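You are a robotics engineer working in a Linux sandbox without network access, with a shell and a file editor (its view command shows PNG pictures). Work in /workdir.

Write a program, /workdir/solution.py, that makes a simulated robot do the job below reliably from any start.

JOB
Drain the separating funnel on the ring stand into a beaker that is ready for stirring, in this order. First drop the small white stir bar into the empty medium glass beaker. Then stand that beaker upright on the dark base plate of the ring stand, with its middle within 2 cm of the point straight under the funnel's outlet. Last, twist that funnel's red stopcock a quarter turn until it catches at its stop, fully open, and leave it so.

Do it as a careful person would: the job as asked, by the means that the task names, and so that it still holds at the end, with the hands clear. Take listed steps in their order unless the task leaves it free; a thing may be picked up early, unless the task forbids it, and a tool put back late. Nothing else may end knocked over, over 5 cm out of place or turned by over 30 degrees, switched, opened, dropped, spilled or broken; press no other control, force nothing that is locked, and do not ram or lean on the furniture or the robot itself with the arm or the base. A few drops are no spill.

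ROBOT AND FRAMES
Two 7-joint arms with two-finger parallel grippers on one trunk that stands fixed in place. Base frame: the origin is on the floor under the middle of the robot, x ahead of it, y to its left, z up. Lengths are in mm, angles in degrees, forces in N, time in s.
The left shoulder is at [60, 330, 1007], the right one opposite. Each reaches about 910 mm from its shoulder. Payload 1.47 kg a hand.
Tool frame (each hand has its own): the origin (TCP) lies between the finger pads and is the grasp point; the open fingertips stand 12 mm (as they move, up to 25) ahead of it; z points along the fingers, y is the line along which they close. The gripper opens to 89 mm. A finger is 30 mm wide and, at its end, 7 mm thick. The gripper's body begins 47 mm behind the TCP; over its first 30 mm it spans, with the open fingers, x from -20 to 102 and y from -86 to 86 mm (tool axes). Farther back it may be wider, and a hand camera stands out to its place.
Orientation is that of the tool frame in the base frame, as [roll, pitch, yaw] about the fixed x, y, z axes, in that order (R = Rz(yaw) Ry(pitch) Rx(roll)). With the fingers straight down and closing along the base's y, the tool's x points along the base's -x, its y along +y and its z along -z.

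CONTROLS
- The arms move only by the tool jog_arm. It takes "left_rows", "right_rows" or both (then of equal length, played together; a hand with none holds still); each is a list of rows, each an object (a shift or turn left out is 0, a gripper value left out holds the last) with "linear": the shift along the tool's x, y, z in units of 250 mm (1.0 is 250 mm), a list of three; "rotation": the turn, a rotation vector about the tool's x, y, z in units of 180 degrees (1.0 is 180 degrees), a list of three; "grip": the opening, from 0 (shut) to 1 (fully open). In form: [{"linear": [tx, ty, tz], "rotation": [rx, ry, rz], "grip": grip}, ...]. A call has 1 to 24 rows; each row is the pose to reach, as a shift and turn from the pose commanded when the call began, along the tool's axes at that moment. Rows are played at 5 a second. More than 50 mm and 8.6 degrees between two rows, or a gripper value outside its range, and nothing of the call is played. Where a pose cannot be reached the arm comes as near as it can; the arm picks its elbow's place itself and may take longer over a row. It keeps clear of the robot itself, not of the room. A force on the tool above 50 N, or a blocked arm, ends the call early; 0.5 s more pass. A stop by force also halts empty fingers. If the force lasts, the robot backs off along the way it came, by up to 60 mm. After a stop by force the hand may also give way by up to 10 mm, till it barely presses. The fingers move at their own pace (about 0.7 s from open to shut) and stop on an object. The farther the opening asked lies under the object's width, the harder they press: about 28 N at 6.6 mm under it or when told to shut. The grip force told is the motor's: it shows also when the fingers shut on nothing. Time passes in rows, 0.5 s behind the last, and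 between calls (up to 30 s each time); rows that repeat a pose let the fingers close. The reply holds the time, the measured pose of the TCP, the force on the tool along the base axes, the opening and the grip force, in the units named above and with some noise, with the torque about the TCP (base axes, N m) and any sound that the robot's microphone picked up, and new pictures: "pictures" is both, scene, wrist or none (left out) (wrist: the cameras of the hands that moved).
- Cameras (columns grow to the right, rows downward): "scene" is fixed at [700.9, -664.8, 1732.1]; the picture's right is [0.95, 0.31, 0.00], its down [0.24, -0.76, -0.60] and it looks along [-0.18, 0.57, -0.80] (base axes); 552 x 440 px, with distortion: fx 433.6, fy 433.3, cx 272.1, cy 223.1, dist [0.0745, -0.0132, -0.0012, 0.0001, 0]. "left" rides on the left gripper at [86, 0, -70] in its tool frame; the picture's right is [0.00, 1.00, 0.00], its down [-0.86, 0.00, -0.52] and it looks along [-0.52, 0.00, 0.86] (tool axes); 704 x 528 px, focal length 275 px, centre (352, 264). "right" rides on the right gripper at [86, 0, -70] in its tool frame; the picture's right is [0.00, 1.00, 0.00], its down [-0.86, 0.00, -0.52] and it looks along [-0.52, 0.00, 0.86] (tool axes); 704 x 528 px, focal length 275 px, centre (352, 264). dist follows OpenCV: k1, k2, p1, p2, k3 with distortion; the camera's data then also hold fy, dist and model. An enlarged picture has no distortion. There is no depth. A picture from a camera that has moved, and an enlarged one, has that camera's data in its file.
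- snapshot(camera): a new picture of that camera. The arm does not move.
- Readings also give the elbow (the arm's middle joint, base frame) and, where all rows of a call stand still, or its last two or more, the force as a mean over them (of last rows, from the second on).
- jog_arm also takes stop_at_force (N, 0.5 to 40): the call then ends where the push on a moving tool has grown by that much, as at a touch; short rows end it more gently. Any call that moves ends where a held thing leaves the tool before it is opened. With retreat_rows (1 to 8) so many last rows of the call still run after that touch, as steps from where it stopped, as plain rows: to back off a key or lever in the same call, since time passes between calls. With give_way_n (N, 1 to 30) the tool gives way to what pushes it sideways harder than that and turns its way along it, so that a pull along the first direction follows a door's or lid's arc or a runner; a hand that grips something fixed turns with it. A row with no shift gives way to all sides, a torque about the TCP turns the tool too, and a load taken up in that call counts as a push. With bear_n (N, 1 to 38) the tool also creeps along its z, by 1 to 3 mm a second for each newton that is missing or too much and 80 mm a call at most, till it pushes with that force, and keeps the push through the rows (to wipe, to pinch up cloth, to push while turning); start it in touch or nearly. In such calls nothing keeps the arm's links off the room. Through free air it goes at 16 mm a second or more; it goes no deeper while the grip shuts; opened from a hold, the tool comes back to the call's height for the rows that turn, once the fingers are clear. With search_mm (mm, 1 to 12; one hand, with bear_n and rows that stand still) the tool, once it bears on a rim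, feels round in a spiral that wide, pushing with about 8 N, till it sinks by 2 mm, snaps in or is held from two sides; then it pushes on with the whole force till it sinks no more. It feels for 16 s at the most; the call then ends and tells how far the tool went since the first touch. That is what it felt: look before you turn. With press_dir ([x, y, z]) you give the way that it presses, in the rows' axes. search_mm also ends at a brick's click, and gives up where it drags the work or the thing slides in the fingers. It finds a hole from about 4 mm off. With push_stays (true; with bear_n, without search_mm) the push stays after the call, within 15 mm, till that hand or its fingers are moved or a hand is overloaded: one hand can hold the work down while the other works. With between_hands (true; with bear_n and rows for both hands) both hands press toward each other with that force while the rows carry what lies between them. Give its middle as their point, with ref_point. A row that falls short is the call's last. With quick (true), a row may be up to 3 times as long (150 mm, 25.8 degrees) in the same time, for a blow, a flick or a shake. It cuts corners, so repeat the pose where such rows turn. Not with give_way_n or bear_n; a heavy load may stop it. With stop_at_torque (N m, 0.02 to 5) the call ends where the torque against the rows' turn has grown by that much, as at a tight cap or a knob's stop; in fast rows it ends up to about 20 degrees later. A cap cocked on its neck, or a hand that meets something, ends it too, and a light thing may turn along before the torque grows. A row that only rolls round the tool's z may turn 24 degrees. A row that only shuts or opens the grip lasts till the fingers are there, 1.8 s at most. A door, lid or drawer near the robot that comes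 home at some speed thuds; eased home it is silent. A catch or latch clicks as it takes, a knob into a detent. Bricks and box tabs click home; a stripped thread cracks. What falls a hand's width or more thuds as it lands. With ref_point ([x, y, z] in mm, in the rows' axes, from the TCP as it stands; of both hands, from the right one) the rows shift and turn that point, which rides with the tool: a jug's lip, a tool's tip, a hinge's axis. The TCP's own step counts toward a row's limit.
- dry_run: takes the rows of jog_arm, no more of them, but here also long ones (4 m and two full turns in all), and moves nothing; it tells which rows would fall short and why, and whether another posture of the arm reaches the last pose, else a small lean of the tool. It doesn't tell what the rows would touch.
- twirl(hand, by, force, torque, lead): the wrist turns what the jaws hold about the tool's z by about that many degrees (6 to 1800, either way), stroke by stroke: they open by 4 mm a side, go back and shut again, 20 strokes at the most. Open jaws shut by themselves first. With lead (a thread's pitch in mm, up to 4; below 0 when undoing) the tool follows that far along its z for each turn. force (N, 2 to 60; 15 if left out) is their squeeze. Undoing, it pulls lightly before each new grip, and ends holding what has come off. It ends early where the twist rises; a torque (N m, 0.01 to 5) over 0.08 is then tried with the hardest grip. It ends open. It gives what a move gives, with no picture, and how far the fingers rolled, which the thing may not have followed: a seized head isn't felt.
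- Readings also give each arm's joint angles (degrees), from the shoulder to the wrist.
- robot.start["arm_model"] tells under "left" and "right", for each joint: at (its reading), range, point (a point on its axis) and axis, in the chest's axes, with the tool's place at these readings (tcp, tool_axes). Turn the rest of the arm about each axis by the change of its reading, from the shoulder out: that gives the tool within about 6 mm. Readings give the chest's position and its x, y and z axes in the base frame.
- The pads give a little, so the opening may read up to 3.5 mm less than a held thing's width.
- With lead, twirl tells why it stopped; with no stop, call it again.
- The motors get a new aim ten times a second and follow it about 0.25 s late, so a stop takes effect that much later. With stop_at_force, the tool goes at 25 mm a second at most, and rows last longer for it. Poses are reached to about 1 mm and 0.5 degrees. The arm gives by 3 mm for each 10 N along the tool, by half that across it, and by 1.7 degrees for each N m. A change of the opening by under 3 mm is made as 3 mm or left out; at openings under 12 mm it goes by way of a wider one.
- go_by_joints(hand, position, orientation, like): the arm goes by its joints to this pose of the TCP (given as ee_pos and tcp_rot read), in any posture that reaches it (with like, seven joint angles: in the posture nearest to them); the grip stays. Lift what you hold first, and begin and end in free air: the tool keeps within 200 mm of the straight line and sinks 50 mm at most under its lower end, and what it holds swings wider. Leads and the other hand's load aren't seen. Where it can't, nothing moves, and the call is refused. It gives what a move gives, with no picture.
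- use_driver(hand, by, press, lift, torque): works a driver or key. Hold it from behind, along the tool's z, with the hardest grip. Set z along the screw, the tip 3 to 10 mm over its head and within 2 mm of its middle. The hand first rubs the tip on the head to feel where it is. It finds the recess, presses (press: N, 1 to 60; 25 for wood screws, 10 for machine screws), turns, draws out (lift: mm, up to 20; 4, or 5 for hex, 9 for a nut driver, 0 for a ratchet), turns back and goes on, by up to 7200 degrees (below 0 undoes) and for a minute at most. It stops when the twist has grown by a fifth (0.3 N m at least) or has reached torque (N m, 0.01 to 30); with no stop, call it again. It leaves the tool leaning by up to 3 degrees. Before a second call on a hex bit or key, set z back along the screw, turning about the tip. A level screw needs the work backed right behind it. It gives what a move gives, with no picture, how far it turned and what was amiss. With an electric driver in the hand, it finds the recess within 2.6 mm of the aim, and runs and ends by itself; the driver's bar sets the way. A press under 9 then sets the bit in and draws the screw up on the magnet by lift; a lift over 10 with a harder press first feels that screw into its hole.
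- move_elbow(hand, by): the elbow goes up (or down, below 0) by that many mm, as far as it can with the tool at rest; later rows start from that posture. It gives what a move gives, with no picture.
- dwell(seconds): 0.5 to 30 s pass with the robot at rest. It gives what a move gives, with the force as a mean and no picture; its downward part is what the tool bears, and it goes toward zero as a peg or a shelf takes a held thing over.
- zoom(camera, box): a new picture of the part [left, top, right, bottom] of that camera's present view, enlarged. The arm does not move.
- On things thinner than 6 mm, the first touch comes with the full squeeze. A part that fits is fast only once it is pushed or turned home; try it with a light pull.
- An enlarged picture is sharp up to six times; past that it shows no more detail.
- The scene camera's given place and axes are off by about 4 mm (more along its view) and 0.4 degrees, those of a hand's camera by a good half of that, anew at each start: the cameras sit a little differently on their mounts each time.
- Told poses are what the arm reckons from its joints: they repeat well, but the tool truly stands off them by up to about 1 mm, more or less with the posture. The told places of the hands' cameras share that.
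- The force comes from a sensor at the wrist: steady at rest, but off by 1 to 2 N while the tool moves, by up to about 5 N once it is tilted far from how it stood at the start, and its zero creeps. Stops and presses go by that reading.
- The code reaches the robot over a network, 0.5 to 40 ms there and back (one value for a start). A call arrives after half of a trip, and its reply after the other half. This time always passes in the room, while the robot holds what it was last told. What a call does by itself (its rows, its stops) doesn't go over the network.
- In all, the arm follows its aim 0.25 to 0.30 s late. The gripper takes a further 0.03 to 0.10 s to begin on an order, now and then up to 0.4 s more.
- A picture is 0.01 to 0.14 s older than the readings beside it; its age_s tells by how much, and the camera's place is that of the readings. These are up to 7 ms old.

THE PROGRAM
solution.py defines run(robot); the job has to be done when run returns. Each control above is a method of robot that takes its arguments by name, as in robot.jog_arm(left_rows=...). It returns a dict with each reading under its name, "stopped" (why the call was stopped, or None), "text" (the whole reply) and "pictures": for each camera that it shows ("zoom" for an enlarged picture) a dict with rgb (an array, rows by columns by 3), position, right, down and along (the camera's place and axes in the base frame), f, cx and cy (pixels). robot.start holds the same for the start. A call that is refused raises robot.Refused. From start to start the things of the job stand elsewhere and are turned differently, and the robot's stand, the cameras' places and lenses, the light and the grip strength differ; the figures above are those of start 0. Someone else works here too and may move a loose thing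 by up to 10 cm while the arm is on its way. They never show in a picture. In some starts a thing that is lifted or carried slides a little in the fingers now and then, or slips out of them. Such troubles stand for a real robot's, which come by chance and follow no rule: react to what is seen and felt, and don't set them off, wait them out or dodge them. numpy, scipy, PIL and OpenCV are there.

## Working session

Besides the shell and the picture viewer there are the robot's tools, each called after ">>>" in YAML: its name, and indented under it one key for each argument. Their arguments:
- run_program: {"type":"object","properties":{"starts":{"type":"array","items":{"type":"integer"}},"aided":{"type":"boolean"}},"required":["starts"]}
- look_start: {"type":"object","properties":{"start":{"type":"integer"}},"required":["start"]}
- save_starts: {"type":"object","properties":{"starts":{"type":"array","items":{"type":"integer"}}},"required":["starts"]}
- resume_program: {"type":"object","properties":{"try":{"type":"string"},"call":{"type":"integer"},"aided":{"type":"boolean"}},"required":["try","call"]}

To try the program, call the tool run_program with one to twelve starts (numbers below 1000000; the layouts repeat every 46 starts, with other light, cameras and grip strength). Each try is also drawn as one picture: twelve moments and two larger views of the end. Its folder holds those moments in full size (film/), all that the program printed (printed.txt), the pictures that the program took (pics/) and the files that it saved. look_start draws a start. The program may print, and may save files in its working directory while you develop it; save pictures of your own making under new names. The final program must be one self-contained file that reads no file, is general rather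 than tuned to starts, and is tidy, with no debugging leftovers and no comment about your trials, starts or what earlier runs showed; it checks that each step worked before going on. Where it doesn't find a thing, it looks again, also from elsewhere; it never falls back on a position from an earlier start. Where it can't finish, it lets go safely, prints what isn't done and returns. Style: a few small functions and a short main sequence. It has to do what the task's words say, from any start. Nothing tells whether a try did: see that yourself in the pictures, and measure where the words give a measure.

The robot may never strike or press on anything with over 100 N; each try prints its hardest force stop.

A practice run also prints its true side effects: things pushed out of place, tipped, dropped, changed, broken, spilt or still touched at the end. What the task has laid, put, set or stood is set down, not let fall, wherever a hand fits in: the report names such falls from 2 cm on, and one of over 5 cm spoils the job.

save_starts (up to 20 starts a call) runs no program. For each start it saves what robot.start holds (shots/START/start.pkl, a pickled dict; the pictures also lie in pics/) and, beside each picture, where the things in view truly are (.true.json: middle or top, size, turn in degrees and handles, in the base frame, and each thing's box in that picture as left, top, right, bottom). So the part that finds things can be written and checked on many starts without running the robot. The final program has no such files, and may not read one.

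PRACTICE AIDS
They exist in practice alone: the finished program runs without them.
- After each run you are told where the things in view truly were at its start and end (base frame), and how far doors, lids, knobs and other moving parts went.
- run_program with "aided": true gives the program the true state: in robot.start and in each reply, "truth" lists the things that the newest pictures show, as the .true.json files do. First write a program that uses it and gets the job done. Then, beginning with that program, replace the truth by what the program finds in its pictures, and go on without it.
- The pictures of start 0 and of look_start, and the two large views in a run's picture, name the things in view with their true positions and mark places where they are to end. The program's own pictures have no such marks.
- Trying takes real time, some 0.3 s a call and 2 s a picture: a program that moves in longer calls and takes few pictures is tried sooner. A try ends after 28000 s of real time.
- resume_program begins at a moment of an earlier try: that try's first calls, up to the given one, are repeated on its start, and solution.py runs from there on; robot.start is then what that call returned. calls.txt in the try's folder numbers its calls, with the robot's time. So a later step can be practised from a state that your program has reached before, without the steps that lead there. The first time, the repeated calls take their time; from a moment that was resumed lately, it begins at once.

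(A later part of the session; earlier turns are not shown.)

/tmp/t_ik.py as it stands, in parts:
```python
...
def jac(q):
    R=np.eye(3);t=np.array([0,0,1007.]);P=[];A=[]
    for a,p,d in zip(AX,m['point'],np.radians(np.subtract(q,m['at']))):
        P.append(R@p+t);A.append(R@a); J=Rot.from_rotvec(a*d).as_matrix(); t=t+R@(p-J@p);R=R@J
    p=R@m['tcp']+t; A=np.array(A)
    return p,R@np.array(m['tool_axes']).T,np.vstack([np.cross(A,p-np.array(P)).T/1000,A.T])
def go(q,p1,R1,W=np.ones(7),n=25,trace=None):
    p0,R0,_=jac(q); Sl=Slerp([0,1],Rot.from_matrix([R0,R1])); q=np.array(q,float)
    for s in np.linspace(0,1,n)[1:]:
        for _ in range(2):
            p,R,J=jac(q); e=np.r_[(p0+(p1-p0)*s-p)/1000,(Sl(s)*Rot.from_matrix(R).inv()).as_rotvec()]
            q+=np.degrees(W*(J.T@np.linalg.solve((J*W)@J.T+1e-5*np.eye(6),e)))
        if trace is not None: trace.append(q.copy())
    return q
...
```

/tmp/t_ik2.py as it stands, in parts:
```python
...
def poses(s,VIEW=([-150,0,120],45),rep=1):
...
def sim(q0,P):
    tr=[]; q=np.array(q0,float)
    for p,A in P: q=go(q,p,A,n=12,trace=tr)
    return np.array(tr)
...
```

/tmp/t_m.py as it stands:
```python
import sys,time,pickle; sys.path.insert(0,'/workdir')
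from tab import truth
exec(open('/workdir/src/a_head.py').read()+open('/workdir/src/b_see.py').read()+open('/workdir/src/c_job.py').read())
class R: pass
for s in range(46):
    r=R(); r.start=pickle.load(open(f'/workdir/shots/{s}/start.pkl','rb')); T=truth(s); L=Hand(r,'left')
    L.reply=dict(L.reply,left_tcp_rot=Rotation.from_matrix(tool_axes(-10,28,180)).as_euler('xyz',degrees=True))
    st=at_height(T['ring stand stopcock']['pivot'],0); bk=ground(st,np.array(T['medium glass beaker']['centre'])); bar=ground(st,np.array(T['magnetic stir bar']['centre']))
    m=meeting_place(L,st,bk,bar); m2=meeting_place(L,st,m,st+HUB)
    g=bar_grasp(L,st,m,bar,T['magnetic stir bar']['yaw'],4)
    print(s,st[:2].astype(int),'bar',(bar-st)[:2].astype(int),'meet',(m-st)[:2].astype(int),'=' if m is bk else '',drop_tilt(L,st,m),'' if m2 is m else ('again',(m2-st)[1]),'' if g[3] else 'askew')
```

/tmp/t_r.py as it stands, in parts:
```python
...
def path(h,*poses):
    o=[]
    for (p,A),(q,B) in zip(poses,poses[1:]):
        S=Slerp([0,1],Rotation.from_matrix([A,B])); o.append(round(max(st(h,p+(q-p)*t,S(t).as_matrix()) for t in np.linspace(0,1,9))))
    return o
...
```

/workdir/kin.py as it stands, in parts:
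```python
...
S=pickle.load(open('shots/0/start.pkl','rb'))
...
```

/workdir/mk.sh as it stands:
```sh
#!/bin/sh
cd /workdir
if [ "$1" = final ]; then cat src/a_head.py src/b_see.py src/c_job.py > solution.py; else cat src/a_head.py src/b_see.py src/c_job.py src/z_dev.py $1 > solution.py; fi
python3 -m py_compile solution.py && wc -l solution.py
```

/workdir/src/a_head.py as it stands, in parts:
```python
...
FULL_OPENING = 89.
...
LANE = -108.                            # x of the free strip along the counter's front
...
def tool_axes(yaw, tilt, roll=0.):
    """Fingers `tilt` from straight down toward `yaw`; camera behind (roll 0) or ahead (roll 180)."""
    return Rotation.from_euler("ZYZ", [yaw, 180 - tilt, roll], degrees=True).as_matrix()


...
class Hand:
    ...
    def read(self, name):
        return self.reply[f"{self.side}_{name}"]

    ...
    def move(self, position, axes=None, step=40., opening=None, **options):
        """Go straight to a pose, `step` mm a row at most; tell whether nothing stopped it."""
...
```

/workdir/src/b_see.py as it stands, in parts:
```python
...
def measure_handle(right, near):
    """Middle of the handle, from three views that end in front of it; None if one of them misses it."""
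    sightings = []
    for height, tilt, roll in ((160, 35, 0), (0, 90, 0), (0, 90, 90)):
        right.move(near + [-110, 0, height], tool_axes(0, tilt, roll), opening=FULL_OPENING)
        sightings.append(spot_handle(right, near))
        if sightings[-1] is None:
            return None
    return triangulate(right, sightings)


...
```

```bash
cd /workdir && cat src/c_job.py && cat src/z_dev.py
```

```text
# ---------------------------------------------------------------- handling the beaker

def standoff(axes):
    """Shift from the beaker's grasp to where the hand waits and looks."""
    return -90 * heading(bearing(axes[:, 2])) + 120 * UP


def beaker_grasp(right, stand, beaker):
    """Pose that takes the beaker by its sides, the hand low enough to pass under the funnel."""
    boxes, balls = placed(UPRIGHTS, stand), hand_balls(FULL_OPENING)
    options = []
    for turn in range(-45, 0, 5):
        axes = tool_axes(bearing(beaker - right.shoulder) + turn, 55)
        position = beaker + 66 * UP - 9 * axes[:, 2]
        room = clearance([position, position + CARRY * UP, position + standoff(axes)], axes, balls, boxes).min()
        if room > 3 and right.reaches(position, axes):
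            options.append((abs(turn + 20) + 3 * max(20 - room, 0), position, axes))
    if not options:
        raise GiveUp("the beaker cannot be reached")
    return min(options, key=lambda option: option[0])[1:]


def let_go_of_beaker(right):
    """Lower the beaker until it stands, if it is held; then open and back off."""
    if right.holding:
        right.touch(-(CARRY + 7) * UP)
    right.grip(FULL_OPENING)
    right.move(right.position + standoff(right.axes), step=20)


def take_beaker(right, stand, beaker):
    """Close in on the beaker, looking twice on the way, and grip it; return where it stood."""
    for _ in range(8):
        for part in (1, .6):
            position, axes = beaker_grasp(right, stand, beaker)
            right.move(position + part * standoff(axes), axes, opening=FULL_OPENING)
            expected, beaker = beaker, see_beaker(right, stand, beaker)
            if span(beaker, expected) > 12 * part or angle_between(axes, right.axes) > 5:
                break
        else:
            if right.move(position, axes, step=5, stop_at_force=5) and 60 < right.grip(0) < 76:
                return expected
            right.grip(FULL_OPENING)
            let_go_of_beaker(right)
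    raise GiveUp("the beaker could not be gripped")


def carry_beaker(right, stand, beaker, goal):
    """Take the beaker, carry it low by way of the lane and set it down; return where it then stands."""
    beaker = take_beaker(right, stand, beaker)
    hold = right.axes.T @ (beaker - right.position)
    lane = stand[0] + LANE
    way = [goal] if span(beaker, goal) < 40 else [(lane, beaker[1]), (lane, goal[1]), goal]
    right.move(right.position + at_height(beaker, CARRY) - beaker, step=15)
    passed = []
    for foot in (at_height(point, CARRY) for point in way):
        passed.insert(0, (right.position, right.axes))
        axes = tool_axes(bearing(foot - right.shoulder) - 20, 55)
        if not (right.holding and right.move(foot - axes @ hold, axes, step=15, stop_at_force=4)):
            right.follow(passed, step=10)       # it has sunk in the fingers and met the plate
            break
    beaker = ground(stand, right.position + right.axes @ hold)
    let_go_of_beaker(right)
    return see_beaker(right, stand, beaker)


def stand_beaker(right, stand, beaker, goal, tolerance):
    """Stand the beaker at the goal, anew until it is seen there."""
    for _ in range(8):
        beaker = carry_beaker(right, stand, beaker, goal)
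        if span(beaker, goal) <= tolerance:
            return beaker
    raise GiveUp("the beaker could not be set down where it belongs")


# ---------------------------------------------------------------- handling the stir bar

def drop_tilt(left, stand, beaker):
    """Least tilt with which the left hand gets over the beaker; 90 if it doesn't."""
    def free(position, axes):
        way = [position, (position + at_height((stand[0] + LANE, beaker[1] + 130), 140)) / 2]
        return left.reaches(position, axes) and clearance(way, axes, HAND_BALLS, placed(UPRIGHTS, stand)).min() > 20
    for tilt in range(0, 34, 3):
        axes = tool_axes(bearing(beaker - left.shoulder), tilt, 180)
        if free(beaker + (BEAKER_HEIGHT + 20) * UP - 25 * axes[:, 2], axes) and free(*over_beaker(left, beaker, tilt)):
            return tilt
    return 90


def meeting_place(left, stand, beaker, bar):
    """Where the beaker should wait for the bar: where it is, or in the lane right of the base plate."""
    def cost(place):
        crowded = 2 * max(125 - span(place, bar), 0) + 2 * max(place[1] - stand[1] + 120, 0)
        return max(drop_tilt(left, stand, place), 15) + crowded + 9 * (place is not beaker)
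    return min([beaker] + [stand + [LANE, y, 0] for y in range(-130, -400, -30)], key=cost)


def way_to_hub(stand, position):
    """Corners of the level way from a position back to the lane, and along it to the hub."""
    return [np.array([stand[0] + LANE, y, position[2]]) for y in (position[1], stand[1] + HUB[1])]


def go_to_hub(left, stand):
    """Go to the hub and turn the camera ahead; tell whether nothing stopped it."""
    corners = way_to_hub(stand, left.position)
    return (all(left.move(corner, step=25) for corner in corners)
            and left.move(corners[-1], tool_axes(-10, 10, 180)))


def bar_pinches(left, bar, bar_yaw):
    """Ways to pinch the bar: cost, position, axes, opening, and whether it will be held by its flanks."""
    outward = bearing(bar - left.shoulder)
    for skew, spare in product(range(0, 360, 10), (12.5, 18)):
        turn = (bar_yaw + skew - outward + 180) % 360 - 180
        across = abs(np.sin(np.radians(skew)))
        opening = 2 * BAR_RADIUS + (BAR_LENGTH - 2 * BAR_RADIUS) * across + spare
        for tilt in (0, 8, 15, 22, 30, 37, 44, 50) if abs(turn) <= 110 else ():
            axes = tool_axes(outward + turn, tilt, 180)
            toe = np.array([-np.interp(tilt, [0, 15, 40], [0, 6, 13]), 0, finger_reach(opening)])
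            height = bar[2] + 1 - COUNTER - (axes @ [-15, 0, toe[2]])[2]
            for aside in (0, -4, 4, -8, 8) if tilt == 0 else (0,):
                position = at_height(bar + aside * heading(outward + turn) - axes @ toe, height)
                square = skew % 180 == 0 and tilt <= 22
                cost = (40 * (not square) + 1.5 * min(skew % 90, -skew % 90) + 8 * across + .5 * tilt + abs(aside)
                        + abs(turn) / 20 + angle_between(axes, left.axes) / 15 - spare)
                if left.reaches(position, axes) and left.reaches(position - HOVER * axes[:, 2], axes):
                    yield cost, position, axes, opening, square


def bar_grasp(left, stand, beaker, bar, bar_yaw, margin):
    """The best pinch whose whole way from the hub is free, with the fingers `margin` mm from any step."""
    steps = placed([EDGE, PLATE], stand)
    boxes = np.vstack([steps[steps[:, 5] > bar[2] + 1], placed(UPRIGHTS, stand), placed([0, 0, 0, 0, 0, 70, 38], beaker)])
    options = []
    for cost, position, axes, opening, square in bar_pinches(left, bar, bar_yaw):
        balls, hover = hand_balls(opening), position - HOVER * axes[:, 2]
        corners = [position, hover, *way_to_hub(stand, hover)]
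        gaps = clearance(np.linspace(corners[:-1], corners[1:], 6), axes, balls, boxes)
        fingers, body = gaps[balls[:, 3] == 0].min(), gaps[balls[:, 3] > 0].min()
        on_cloth = clearance(position, axes, balls, placed(CLOTH, stand)).min() < 3
        if fingers > 0 and body > 3:
            cost += 20 * max(margin - fingers, 0) + 4 * max(18 - body, 0) + 12 * on_cloth
            options.append((cost, position, axes, opening, square))
    if not options:
        raise GiveUp("the stir bar cannot be reached")
    return min(options, key=lambda option: option[0])[1:]


def take_bar(left, stand, beaker, found, margin):
    """Pinch the bar and bring it to the hub; tell whether it is held there by its flanks."""
    for looks in range(5):
        position, axes, opening, square = bar_grasp(left, stand, beaker, *found, margin)
        hover = position - HOVER * axes[:, 2]
        if looks and span(hover, left.position) < 20 and angle_between(axes, left.axes) < 25:
            break
        go_to_hub(left, stand)
        for corner in way_to_hub(stand, hover)[::-1] + [hover]:
            left.move(corner, axes, opening=opening)
        found = spot_bar(left, stand, beaker, found[0])
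        if not found:
            return False
    else:
        return False
    left.move(hover, axes, opening=opening)
    left.move(position + 12 * UP, axes, step=15, stop_at_force=5)
    left.touch(-16 * UP)
    if left.position[2] < position[2] + 2.5:    # else a finger has come down on something
        left.move(left.position + UP)
        left.grip(0)
    left.move(hover, step=8)
    return left.holding and go_to_hub(left, stand) and left.holding and square and left.opening < 12


def let_go_of_bar(left):
    """Lay the bar down under the hand."""
    left.touch((COUNTER + 15 - left.position[2]) * UP, step=2.5)
    left.grip(left.opening + 14)
    left.move(left.position + HOVER * UP, step=10)


def drop_bar(left, stand, beaker):
    """Bring the bar from the hub down into the beaker and let it go; tell whether it is then seen inside."""
    tilt = drop_tilt(left, stand, beaker)
    if tilt == 90:
        return False
    axes = tool_axes(bearing(beaker - left.shoulder), tilt, 180)
    tip, sideways, lane = 25 * axes[:, 2], tool_axes(-60, 10, 180), stand[0] + LANE
    way = [(at_height(stand + HUB, 55), sideways), (at_height((lane, beaker[1] + 170), 55), sideways),
           (at_height((lane, beaker[1] + 130), 140), sideways), (beaker + (BEAKER_HEIGHT + 20) * UP - tip, axes)]
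    if not left.follow(way, step=20):
        return False
    expected, beaker = beaker, spot_beaker(left, stand, beaker)
    if beaker is None or span(beaker, expected) > 20:
        left.follow(way[::-1], step=20)
        return False
    depth = np.interp(tilt, [12, 30], [44, 24])
    mouth = beaker + BEAKER_HEIGHT * UP - depth / 2 * np.tan(np.radians(tilt)) * heading(bearing(axes[:, 0]))
    left.move(mouth - 15 * axes[:, 2] - tip)
    left.touch((15 + depth) * axes[:, 2], step=4)
    left.grip(17)
    left.move(mouth - 25 * axes[:, 2] - tip, step=15)
    left.move(*over_beaker(left, beaker, tilt))
    return bar_inside(left.look(), beaker)


def put_bar_in(left, right, stand):
    """Get the bar into the beaker; return where the beaker stands.

    A bar that could only be pinched askew is laid down at the hub and taken again from there.
    """
    for attempt in range(12):
        beaker = find_beaker(right, stand)
        park(right, stand)
        found = find_bar(left, stand, beaker)
        if span(found[0], beaker) < BEAKER_RADIUS:
            park(left, stand)
            return beaker
        place = meeting_place(left, stand, beaker, found[0])
        if left.position[1] < stand[1] + HUB[1]:
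            park(left, stand)
        if place is not beaker:
            beaker = stand_beaker(right, stand, beaker, place, 12)
            park(right, stand)
        done = take_bar(left, stand, beaker, found, 4 + attempt % 3 * 2) and drop_bar(left, stand, beaker)
        if left.holding:
            let_go_of_bar(left)
        park(left, stand)
        if done:
            return beaker
    raise GiveUp("the stir bar could not be put into the beaker")


# ---------------------------------------------------------------- the stopcock

def put_beaker_under(right, stand, beaker):
    """Stand the beaker under the outlet; return the middle of the handle, with the hand in front of it."""
    for _ in range(4):
        beaker = stand_beaker(right, stand, beaker, ground(stand, stand), 8)
        handle = measure_handle(right, stand + HANDLE)
        beaker = spot_beaker(right, stand, beaker)
        if handle is not None and beaker is not None and span(beaker, handle - HANDLE) < 12:
            return handle
        park(right, stand)
        stand = find_stand(right) if handle is None else at_height(handle - HANDLE, 0)
        park(right, stand)
        beaker = find_beaker(right, stand)
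    raise GiveUp("the beaker does not stay under the outlet")


def twist_handle(right, handle, turned):
    """Grip the handle as it stands and turn it on, the last part slowly; tell whether it met its stop."""
    axes = tool_axes(0, 90, 90 + turned)
    right.move(handle - 45 * AHEAD, axes, opening=22)
    right.settle()
    met = False
    if right.move(handle - 22.5 * AHEAD, axes, step=3, stop_at_force=4) and 3 < right.grip(0) < 14:
        if turned < 76:
            right.roll(np.arange(4, 81 - turned, 4), torque=.5)
        met = right.roll(np.arange(1, 25), torque=.25)
    right.grip(22)
    right.move(right.position - 90 * AHEAD, step=10)
    return met


def open_stopcock(right, handle):
    """Turn the handle until its stop was felt and it is seen to stand upright."""
    met = False
    for attempt in range(6):
        sighting = spot_handle(right, handle)
        if sighting is None:
            right.move(handle - (120 + 10 * attempt) * AHEAD)
        elif met and sighting[2] > 86:
            return
        else:
            met = twist_handle(right, handle, np.clip(sighting[2], 0, 90))
    raise GiveUp("the stopcock could not be turned to its stop")


# ---------------------------------------------------------------- the job

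def get_ready(left):
    """Bring the left hand to its side, camera ahead, with the wrist in the middle of its range."""
    orientation = Rotation.from_matrix(tool_axes(0, 10, 180)).as_euler("xyz", degrees=True)
    left.reply = left.robot.go_by_joints(hand=left.side, position=[420., 330., COUNTER + 300],
                                         orientation=orientation.tolist(), like=[0., -15., 0., 95., 0., 100., 0.])


def run(robot):
    left, right = Hand(robot, "left"), Hand(robot, "right")
    to_do = ["the stir bar is not in the beaker", "the beaker is not under the outlet", "the stopcock is not open"]
    try:
        get_ready(left)
        stand = find_stand(right)
        park(right, stand)
        beaker = put_bar_in(left, right, stand)
        to_do.pop(0)
        handle = put_beaker_under(right, stand, beaker)
        to_do.pop(0)
        open_stopcock(right, handle)
    except (GiveUp, robot.Refused) as reason:
        for hand, let_go in ((left, let_go_of_bar), (right, let_go_of_beaker)):
            if hand.holding:
                let_go(hand)
        print(f"Not done ({reason}): {'; '.join(to_do)}.")


# ---- development hooks
import pickle, functools, time as _time
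_SEEN, _TRUTH, _TAG, _ERR = [], {}, ['start'], []
_log = open('log.txt', 'w', buffering=1)
def _say(*a): print(*a, file=_log)
def _r(v): return None if v is None else np.round(v, 1).tolist()
class _Robot:
    def __init__(s, robot): s.r = robot; s.start = robot.start; s.Refused = robot.Refused; s.n = 0; s.t = 0; s.note(robot.start)
    def note(s, reply):
        for t in reply.get('truth') or []: _TRUTH[t['name']] = t
    def __getattr__(s, name):
        def call(**kw):
            reply = getattr(s.r, name)(**kw); s.n += 1; s.note(reply); s.t = reply.get('time') or s.t
            if name in ('snapshot', 'zoom'):
                s.last = reply
            elif name != 'dwell':
                side = 'left' if 'left_rows' in kw or kw.get('hand') == 'left' else 'right'
                g = lambda k: reply[f'{side}_{k}']
                stop = (reply['stopped'] or '').replace('the force on the tool changed by as much as was asked', 'TOUCH').split('; the commanded')[0]
                extra = [l for l in reply['text'].split('\n') if 'sound' in l or 'hear' in l or 'short' in l]
                _say(f"  #{s.n} t={s.t:.1f} {side[0]} p={g('ee_pos')} q={[round(a) for a in g('joint angles')]} F={g('ft_force')} w={g('gripper_width')}/{g('finger_force')}", stop, extra or '')
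            return reply
        return call
_corrected = Hand.corrected
def corrected(self, view):
    v = _corrected(self, view)
    _SEEN.append(dict(tag=_TAG[-1], truth=self.robot.last.get('truth'), **{k: x for k, x in v.items() if k != 'rgb'}))
    pickle.dump(_SEEN, open('seen.pkl', 'wb'))
    return v
Hand.corrected = corrected
def _wrap(name, report):
    f = globals()[name]
    def g(*a, **k):
        _TAG.append(name)
        try: out = f(*a, **k)
        finally: _TAG.pop()
        try: report(out, *a, **k)
        except KeyError: _say(name, 'no truth')
        return out
    globals()[name] = g
def _true(n): return np.array(_TRUTH[n]['centre']) if n in _TRUTH else np.zeros(3)
def _handle(): return np.array(_TRUTH['ring stand stopcock']['handles'][0]) if 'ring stand stopcock' in _TRUTH else np.zeros(3)
_SC = []
_wrap('beaker_fit', lambda o, v, p: _SC.append(round(float(o.max()), 2)))
_wrap('bar_fit', lambda o, v, p: _SC.append(round(float(o[0]), 2)))
def _scores():
    s = list(_SC); _SC.clear(); return s
_wrap('spot_beaker', lambda o, h, *a: _say('BEAKER', h.side, _r(o), 'err', _r(None if o is None else (o - _true('medium glass beaker'))[:2]), _scores(), 'true', _r(_true('medium glass beaker')), _TRUTH.get('medium glass beaker', {}).get('tilt')))
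_wrap('spot_bar', lambda o, *a: _say('BAR', o and (_r(o[0]), float(o[1])), 'err', o and (_r((o[0] - _true('magnetic stir bar'))[:2]), round((o[1] - _TRUTH.get('magnetic stir bar', {}).get('yaw', 0) + 90) % 180 - 90)), _scores(), 'true', _r(_true('magnetic stir bar'))))
_wrap('spot_handle', lambda o, *a: _say('HANDLE', o and (_r(o[1] - _handle()), round(o[2], 1))))
_wrap('triangulate', lambda o, h, s: _say('TRI', _r(o), 'err', _r(o - _handle()), 'mount', _r(h.mount[:3]), np.degrees(h.mount[3:]).round(2)))
_wrap('bar_grasp', lambda o, l, st, bk, bar, yaw, m: _say('PLAN', _r((bar - st).round()), yaw, 'yaw', round(bearing(o[1][:, 0])), 'tilt', round(np.degrees(np.arccos(min(1, -o[1][2, 2])))), 'open', round(o[2]), o[3]))
_wrap('meeting_place', lambda o, l, st, bk, bar: _say('MEET', _r((o - st).round()), drop_tilt(l, st, o), o is bk))
for _n in ('take_bar', 'drop_bar', 'twist_handle'): _wrap(_n, lambda o, *a, _n=_n: _say(_n.upper(), o))
_WIDE = []
_look = Hand.look
def look(self):
    v = _look(self); _WIDE[:] = [v]; return v
Hand.look = look
_spot = spot_beaker
def spot_beaker(hand, stand, near, reach=(130, 130)):
    o = _spot(hand, stand, near, reach)
    if o is not None and _FALSE:
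        view = _WIDE[0]; places = places_round(stand, near, reach, 2.5); _TAG.append('false_beaker')
        guess = next(best_places(places, np.where(span(places, o) < 70, 0, beaker_fit(view, places)), 40))
        beaker_fit(hand.zoom(view, guess + BEAKER_HEIGHT / 2 * UP, 85), places_round(stand, guess, (16, 16), 1))
        _TAG.pop(); _say('   FALSE', _r((guess - o).round()), _scores()[1:])
    return o
_FALSE = False
def _spotval(view, beaker):
    places = beaker + grid(45 * AHEAD, 45 * LEFT, 1); blue = top_view(view, places)[2]
    return round(float(cv2.erode(blue - median_filter(blue, 19), np.ones((4, 4)))[span(places, beaker) < BEAKER_RADIUS - 2].max()), 2)
_wrap('bar_inside', lambda o, *a: _say('SPOT', o, _spotval(*a), _r(_true('magnetic stir bar'))))
_run = run
def run(robot): _run(_Robot(robot))
```

```bash
cd /workdir && cat /tmp/t_ik.py; echo ------; cat /tmp/t_ik2.py; echo ------; cat /tmp/post.py; echo -----; cat kin.py; cat lg.sh; ls
```

```text
import sys,re,ast,pickle; sys.path.insert(0,'/workdir')
import os; os.chdir('/workdir')
from kin import *
from scipy.spatial.transform import Slerp
m=S['arm_model']['right']
AX=np.array(m['axis'])/np.linalg.norm(m['axis'],axis=1)[:,None]
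def jac(q):
    R=np.eye(3);t=np.array([0,0,1007.]);P=[];A=[]
    for a,p,d in zip(AX,m['point'],np.radians(np.subtract(q,m['at']))):
        P.append(R@p+t);A.append(R@a); J=Rot.from_rotvec(a*d).as_matrix(); t=t+R@(p-J@p);R=R@J
    p=R@m['tcp']+t; A=np.array(A)
    return p,R@np.array(m['tool_axes']).T,np.vstack([np.cross(A,p-np.array(P)).T/1000,A.T])
def go(q,p1,R1,W=np.ones(7),n=25,trace=None):
    p0,R0,_=jac(q); Sl=Slerp([0,1],Rot.from_matrix([R0,R1])); q=np.array(q,float)
    for s in np.linspace(0,1,n)[1:]:
        for _ in range(2):
            p,R,J=jac(q); e=np.r_[(p0+(p1-p0)*s-p)/1000,(Sl(s)*Rot.from_matrix(R).inv()).as_rotvec()]
            q+=np.degrees(W*(J.T@np.linalg.solve((J*W)@J.T+1e-5*np.eye(6),e)))
        if trace is not None: trace.append(q.copy())
    return q
if __name__=='__main__':
  for run in ('013_start6','013_start28','014_start48'):
    Q=[np.array(ast.literal_eval(x[1]),float) for l in open(f'runs/{run}/log.txt') if (x:=re.match(r'  #\d+ t=\S+ r p=\[.*?\] q=(\[.*?\])',l))]
    E=[]
    for a,b in zip(Q,Q[1:]):
        if abs(a-b).max()>8:
            q=go(a,*jac(b)[:2]); E.append(round(abs(q-b).max()))
    print(run,E)
------
import sys; sys.path.insert(0,'/tmp')
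from t_ik import *
_S=S
exec(open('/tmp/t_m.py').read().split('for s in range')[0])
def poses(s,VIEW=([-150,0,120],45),rep=1):
    r=R(); r.start=pickle.load(open(f'/workdir/shots/{s}/start.pkl','rb')); T=truth(s); L=Hand(r,'left'); H=Hand(r,'right')
    st=at_height(T['ring stand stopcock']['pivot'],0); bk=ground(st,np.array(T['medium glass beaker']['centre'])); bar=ground(st,np.array(T['magnetic stir bar']['centre']))
    h=st+HANDLE; hv=[(h+VIEW[0],tool_axes(0,VIEW[1])),(h+[-110,0,0],tool_axes(0,90)),(h+[-110,0,0],tool_axes(0,90,90))]
    P=list(hv)
    def app(p,A):
        x,y,z=P[-1][0]; f=st[0]-230
        if x>f+10: P.append((np.array([f,y,max(z,980)]),P[-1][1]))
        P.append((np.array([f,*p[1:]]),A)); P.append((p,A))
    park=lambda:app(st+[-230,-420,220],tool_axes(-20,40)); survey=lambda:app(st+[-170,-260,220],tool_axes(-15,10))
    def carry(b,g):
        p,A=beaker_grasp(H,st,b); P.extend([(p+standoff(A),A),(p,A),(p+26*UP,A)]); hold=A.T@(b-p)
        for w in [(st[0]+LANE,b[1]),(st[0]+LANE,g[1]),g]:
            f=at_height(w,26); A=tool_axes(bearing(f-H.shoulder)-20,55); P.append((f-A@hold,A))
        P.append((P[-1][0]-26*UP+standoff(A),A))
    park(); survey(); park(); m=meeting_place(L,st,bk,bar)
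    if m is not bk: carry(bk,m); park()
    for _ in range(rep): survey(); park()
    carry(m,st); P+=hv+[(h-[22,0,0],tool_axes(0,90,90)),(h-[22,0,0],tool_axes(0,90,180)),(h-[112,0,0],tool_axes(0,90,180))]
    return P
def sim(q0,P):
    tr=[]; q=np.array(q0,float)
    for p,A in P: q=go(q,p,A,n=12,trace=tr)
    return np.array(tr)
if __name__=='__main__':
  PP=[poses(s,rep=int(sys.argv[1])) for s in (0,2,6,11,17,22,28,30,31,37,39,42,44)]
  for like in eval(sys.argv[2]):
    q0,e=ik('right',np.array([400,-150,1260.]),tool_axes(-10,35),np.array(like,float),w=(0,0,30,0,0,0,0))
    T=np.vstack([sim(q0,P) for P in PP]); print(q0.round(),'elbow',fk(m,q0,True)[2][3].round(),'\n   min',T.min(0).round(),'max',T.max(0).round(),'|j2|',abs(T[:,1]).min().round(),'|j6|',abs(T[:,5]).min().round())
------
import glob,re,ast,sys,numpy as np
rows=[]
for r in sorted(glob.glob('/workdir/runs/'+sys.argv[1])):
    Q=[];st=None
    for l in open(r+'/log.txt'):
        m=re.match(r'  #(\d+) t=\S+ r p=(\[.*?\]) q=(\[.*?\])',l)
        if m: Q.append(ast.literal_eval(m[3]))
        if l.startswith('TRI') and st is None: st=np.round(ast.literal_eval(l[4:l.index(']')+1])[:2],-1)+[20,0]
    Q=np.array(Q); rows.append((Q[0][2],f"{r[14:]} {st.astype(int)} first {Q[0]} j1max {Q[:,0].max()} j3 {Q[:,2].min()} j4 {Q[:,3].min()} j5 {Q[:,4].min()},{Q[:,4].max()} j6min {Q[:,5].min()} j7 {Q[:,6].min()},{Q[:,6].max()}"))
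for _,r in sorted(rows): print(re.sub(' +',' ',r))
-----
import pickle,numpy as np
from scipy.spatial.transform import Rotation as Rot
from scipy.optimize import least_squares
from lib0 import tool_axes
S=pickle.load(open('shots/0/start.pkl','rb'))
def fk(m,q,pts=False):
    R=np.eye(3);t=np.array([0,0,1007.]);P=[]
    for a,p,d in zip(m['axis'],m['point'],np.radians(np.subtract(q,m['at']))):
        P.append(R@p+t)
        J=Rot.from_rotvec(np.array(a)/np.linalg.norm(a)*d).as_matrix()
        t=t+R@(p-J@p);R=R@J
    out=(R@m['tcp']+t,R@np.array(m['tool_axes']).T)
    return out+(np.array(P),) if pts else out
def ik(side,p,R,q0,w=(0,0,1,0,0,0,0)):
    m=S['arm_model'][side];lo,hi=np.array(m['range']).T
    def f(q):
        a,B=fk(m,q);return np.r_[a-p,Rot.from_matrix(B@R.T).as_rotvec()*300,0.003*(np.array(w)+.01)*(q-q0)]
    r=least_squares(f,np.clip(q0,lo+3,hi-3),bounds=(lo+2,hi-2));return r.x,np.linalg.norm(r.fun[:6])
if __name__=='__main__':
    np.set_printoptions(precision=0,suppress=True,linewidth=200)
    m=S['arm_model']['right']
    print(fk(m,[57.9,-2.8,-21.3,114.4,-86.8,34.9,-80.8]))
    print(fk(m,np.zeros(7),True))
    for name,tilt,roll in (('D',55,0),('H',75,180)):
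      for p in [(585,-288),(655,-408),(836,-73),(790,70),(690,-30),(582,-142),(682,-42)]:
        rad=np.degrees(np.arctan2(p[1]+330,p[0]-60))
        for off in (-15,0):
          for q0 in ([rad,0,0,90,0,0,-160 if roll==0 else 0],[rad,0,0,90,-90,30,-90 if roll==0 else 90]):
            q,e=ik('right',np.array([*p,970.]),tool_axes(rad+off,tilt,roll),np.array(q0,float),w=(0,0,1,0,1,0,0))
            P=fk(m,q,True)[2]
            print(name,p,off,q,round(e,1),'elbow',P[3],'wrist',P[5])
#!/bin/sh
# events of a run without the plain moves
grep -vE "^  #.* w=[0-9.]+/[0-9.]+ *$" /workdir/runs/$1/log.txt | grep -v "^HANDLE" | sed -E 's/q=\[[^]]*\] //; s/F=\[[^]]*\] //; s/stopped in row [0-9]+ \((left|right) hand\): //; s/\.0\b//g' | cut -c1-${2:-150}
__pycache__
body.py
data.py
dev.py
kin.py
lg.sh
lib0.py
mk.sh
mont.py
pics
plan_check.py
runs
shots
solution.py
src
src_v1
src_v2
start0
tab.py
```

```bash
cd /workdir && python3 /tmp/post.py '01[234]*'; python3 -c "
from kin import *
np.set_printoptions(precision=2,suppress=True,linewidth=200)
m=S['arm_model']['right']
for k,v in m.items(): print(k,np.array(v))
"; cat /tmp/t_m.py | head -30
```

```text
014_start82 [790 20] first [ 76 -33 -18 106 -42 91 -116] j1max 152 j3 -158 j4 23 j5 -42,55 j6min -20 j7 -174,22
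012_start44 [690 20] first [ 71 -32 -15 106 -40 89 -118] j1max 112 j3 -85 j4 70 j5 -117,-16 j6min 29 j7 -162,48
013_start44 [690 20] first [ 71 -32 -15 106 -40 89 -118] j1max 170 j3 -112 j4 67 j5 -118,-17 j6min 30 j7 -138,145
013_start6 [790 20] first [ 71 -32 -15 106 -40 89 -118] j1max 175 j3 -115 j4 42 j5 -164,0 j6min 21 j7 -151,99
012_start37 [790 -30] first [ 67 -31 -13 107 -38 87 -119] j1max 127 j3 -102 j4 53 j5 -131,-5 j6min -1 j7 -152,142
013_start34 [690 20] first [ 65 -31 -12 107 -37 87 -120] j1max 97 j3 -64 j4 67 j5 -118,-17 j6min 56 j7 -139,48
013_start45 [690 20] first [ 65 -31 -12 106 -37 87 -120] j1max 84 j3 -63 j4 70 j5 -123,-18 j6min 5 j7 -165,138
014_start34 [690 20] first [ 65 -31 -12 107 -37 87 -120] j1max 89 j3 -61 j4 68 j5 -121,-18 j6min 4 j7 -139,140
014_start48 [690 20] first [ 65 -31 -12 107 -37 87 -120] j1max 81 j3 -56 j4 70 j5 -123,-19 j6min 5 j7 -138,138
012_start1 [690 20] first [ 60 -31 -9 107 -35 86 -121] j1max 82 j3 -57 j4 70 j5 -123,-17 j6min 4 j7 -138,139
014_start87 [740 20] first [ 59 -31 -9 107 -35 85 -122] j1max 111 j3 -93 j4 51 j5 -124,-13 j6min 6 j7 -145,138
013_start40 [740 -30] first [ 48 -30 -2 108 -30 82 -125] j1max 84 j3 -77 j4 69 j5 -131,-5 j6min 8 j7 -157,142
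014_start75 [740 70] first [ 48 -30 -2 107 -29 82 -126] j1max 81 j3 -61 j4 37 j5 -118,1 j6min 8 j7 -151,135
014_start85 [790 70] first [ 48 -30 -2 108 -30 82 -125] j1max 145 j3 -105 j4 20 j5 -116,15 j6min -6 j7 -161,135
014_start90 [690 20] first [ 48 -30 -2 108 -30 83 -125] j1max 74 j3 -52 j4 71 j5 -123,-11 j6min 7 j7 -175,139
012_start31 [740 20] first [ 46 -30 -1 108 -29 82 -126] j1max 166 j3 -165 j4 57 j5 -122,14 j6min -11 j7 -176,48
013_start31 [740 20] first [ 46 -30 -1 108 -28 82 -126] j1max 166 j3 -163 j4 57 j5 -121,73 j6min -29 j7 -176,47
014_start50 [740 70] first [ 44 -30 0 108 -28 81 -127] j1max 168 j3 -159 j4 24 j5 -116,52 j6min -10 j7 -162,44
014_start54 [790 20] first [ 41 -30 2 108 -26 80 -128] j1max 75 j3 -61 j4 24 j5 -129,14 j6min 9 j7 -165,136
012_start26 [740 70] first [ 40 -30 3 108 -26 81 -128] j1max 80 j3 -58 j4 35 j5 -118,1 j6min 8 j7 -151,134
012_start13 [740 70] first [ 38 -30 4 108 -25 80 -129] j1max 128 j3 -98 j4 32 j5 -117,-1 j6min 3 j7 -150,135
014_start68 [790 20] first [ 38 -30 4 108 -25 80 -129] j1max 56 j3 -44 j4 -4 j5 -125,7 j6min 10 j7 -161,46
013_start11 [790 20] first [ 37 -31 5 108 -25 80 -129] j1max 154 j3 -161 j4 25 j5 -68,62 j6min -19 j7 -174,15
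014_start63 [790 70] first [ 36 -30 5 108 -24 80 -130] j1max 157 j3 -153 j4 21 j5 -121,69 j6min -7 j7 -167,43
014_start73 [740 20] first [ 35 -30 5 108 -24 80 -130] j1max 114 j3 -85 j4 55 j5 -123,-4 j6min 4 j7 -153,140
013_start28 [740 20] first [ 33 -30 7 108 -23 79 -131] j1max 170 j3 -164 j4 59 j5 -122,73 j6min -30 j7 -176,47
at [  69.83  -25.03  -26.94   85.68  -12.32  116.33 -140.4 ]
range [[-175.  175.]
 [-116.  118.]
 [-175.  175.]
 [  -3.  181.]
 [-175.  175.]
 [ -95.  178.]
 [-175.  175.]]
point [[  60.  -330.     0. ]
 [  60.  -330.     0. ]
 [  17.3 -446.3  265.5]
 [  54.2 -414.7  285.3]
 [ 275.4 -253.6  505.3]
 [ 275.4 -253.6  505.3]
 [ 334.1 -205.1  408.3]]
axis [[ 0.    0.    1.  ]
 [-0.94  0.34  0.  ]
 [-0.15 -0.4   0.91]
 [-0.7   0.69  0.19]
 [ 0.69  0.57  0.44]
 [-0.64  0.77  0.  ]
 [ 0.    0.   -1.  ]]
slides [False False False False False False False]
tcp [ 334.1 -204.9  258.5]
tool_axes [[-1.  0. -0.]
 [ 0.  1.  0.]
 [ 0.  0. -1.]]
import sys,time,pickle; sys.path.insert(0,'/workdir')
from tab import truth
exec(open('/workdir/src/a_head.py').read()+open('/workdir/src/b_see.py').read()+open('/workdir/src/c_job.py').read())
class R: pass
for s in range(46):
    r=R(); r.start=pickle.load(open(f'/workdir/shots/{s}/start.pkl','rb')); T=truth(s); L=Hand(r,'left')
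    L.reply=dict(L.reply,left_tcp_rot=Rotation.from_matrix(tool_axes(-10,28,180)).as_euler('xyz',degrees=True))
    st=at_height(T['ring stand stopcock']['pivot'],0); bk=ground(st,np.array(T['medium glass beaker']['centre'])); bar=ground(st,np.array(T['magnetic stir bar']['centre']))
    m=meeting_place(L,st,bk,bar); m2=meeting_place(L,st,m,st+HUB)
    g=bar_grasp(L,st,m,bar,T['magnetic stir bar']['yaw'],4)
    print(s,st[:2].astype(int),'bar',(bar-st)[:2].astype(int),'meet',(m-st)[:2].astype(int),'=' if m is bk else '',drop_tilt(L,st,m),'' if m2 is m else ('again',(m2-st)[1]),'' if g[3] else 'askew')
```

```bash
cd /workdir && python3 - <<'E'
import re
p='src/b_see.py'; s=open(p).read()
s=s.replace("""    for height, tilt, roll in ((160, 35, 0), (0, 90, 0), (0, 90, 90)):
        right.move(near + [-110, 0, height], tool_axes(0, tilt, roll), opening=FULL_OPENING)""","""    for back, height, tilt, roll in ((150, 120, 45, 0), (110, 0, 90, 0), (110, 0, 90, 90)):
        right.move(near + [-back, 0, height], tool_axes(0, tilt, roll), opening=FULL_OPENING)""")
open(p,'w').write(s)
p='src/c_job.py'; s=open(p).read()
s=s.replace("tool_axes(-60, 10, 180), stand[0] + LANE","tool_axes(-60, max(tilt, 10), 180), stand[0] + LANE")
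open(p,'w').write(s)
E
cat > /tmp/t_ik3.py <<'E'
import sys; sys.path.insert(0,'/tmp')
from t_ik2 import *
from scipy.linalg import null_space as ns
np.set_printoptions(precision=0,suppress=True,linewidth=200)
p0,A0=np.array([400,-150,1260.]),tool_axes(-10,35)
PP=[poses(s,rep=int(sys.argv[1])) for s in (0,2,6,11,17,22,28,31,39,44)]
q=go(np.array([38,-30,4,108,-25,80,-129.]),p0,A0,n=5); prev=np.array([1,0,0,0,0,0,0.])
for i in range(70):
    v=ns(jac(q)[2])[:,0]; v*=np.sign(v@prev); prev=v; q=go(q+2.5*v,p0,A0,n=3) if 0 else q+2.5*v
    for _ in range(2):
        p,R_,J=jac(q); q=q+np.degrees(np.linalg.pinv(J)@np.r_[(p0-p)/1000,(Rot.from_matrix(A0)*Rot.from_matrix(R_).inv()).as_rotvec()])
    if i%8==7:
        T=np.vstack([sim(q,P) for P in PP]); print(q,'elbow',fk(m,q,True)[2][3].round(),'\n   min',T.min(0).round(),'max',T.max(0).round(),'|j2|',abs(T[:,1]).min().round(),'|j6|',abs(T[:,5]).min().round(),flush=True)
E
time python3 /tmp/t_ik3.py 0
```

```text
[  53.  -30.   -5.  107.  -32.   84. -124.] elbow [   2. -415. 1286.] 
   min [  28.  -68. -185.   64. -160.   -8. -165.] max [183.  71.   6. 154.  16.  88. 141.] |j2| 0.0 |j6| 0.0
[  68.  -32.  -14.  107.  -39.   88. -119.] elbow [  31. -437. 1283.] 
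   min [  38.  -71. -184.   64. -163.  -12. -158.] max [186.  48.  -3. 153.  -0.  90. 143.] |j2| 0.0 |j6| 0.0
[  84.  -34.  -21.  106.  -45.   93. -114.] elbow [  65. -455. 1277.] 
   min [-1107.  -847. -2429. -2452. -1893. -2827.  -556.] max [5453.  819.  291.  153.  827.  356. 4349.] |j2| 0.0 |j6| 0.0
[  99.  -38.  -28.  105.  -53.  100. -109.] elbow [ 106. -467. 1267.] 
   min [  61.  -73. -218.   64. -157.  -23. -155.] max [233.  86. -30. 154.  45. 101. 150.] |j2| 0.0 |j6| 0.0
[ 113.  -43.  -32.  104.  -60.  108. -104.] elbow [ 151. -473. 1252.] 
   min [  73.  -96. -128.   64. -179.   38. -129.] max [182.  23. -34. 154. -41. 108.  97.] |j2| 1.0 |j6| 38.0
[ 127.  -49.  -33.  103.  -68.  118. -100.] elbow [ 198. -467. 1233.] 
   min [  87. -121. -111.   66. -198.   59. -123.] max [179. -32. -36. 155. -58. 116.  75.] |j2| 32.0 |j6| 59.0
[140. -55. -32. 102. -76. 129. -97.] elbow [ 243. -448. 1210.] 
   min [  99. -135. -100.   67. -207.   67. -125.] max [182. -49. -30. 157. -68. 126.  64.] |j2| 49.0 |j6| 67.0
[152. -62. -30. 101. -85. 140. -95.] elbow [ 281. -418. 1187.] 
   min [ 107. -142.  -93.   67. -214.   71. -128.] max [185. -61. -24. 159. -78. 142.  58.] |j2| 61.0 |j6| 71.0
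real	0m14.966s
user	0m15.049s
sys	0m0.087s
```

```bash
cd /workdir && ./mk.sh
```

```text
891 solution.py
```

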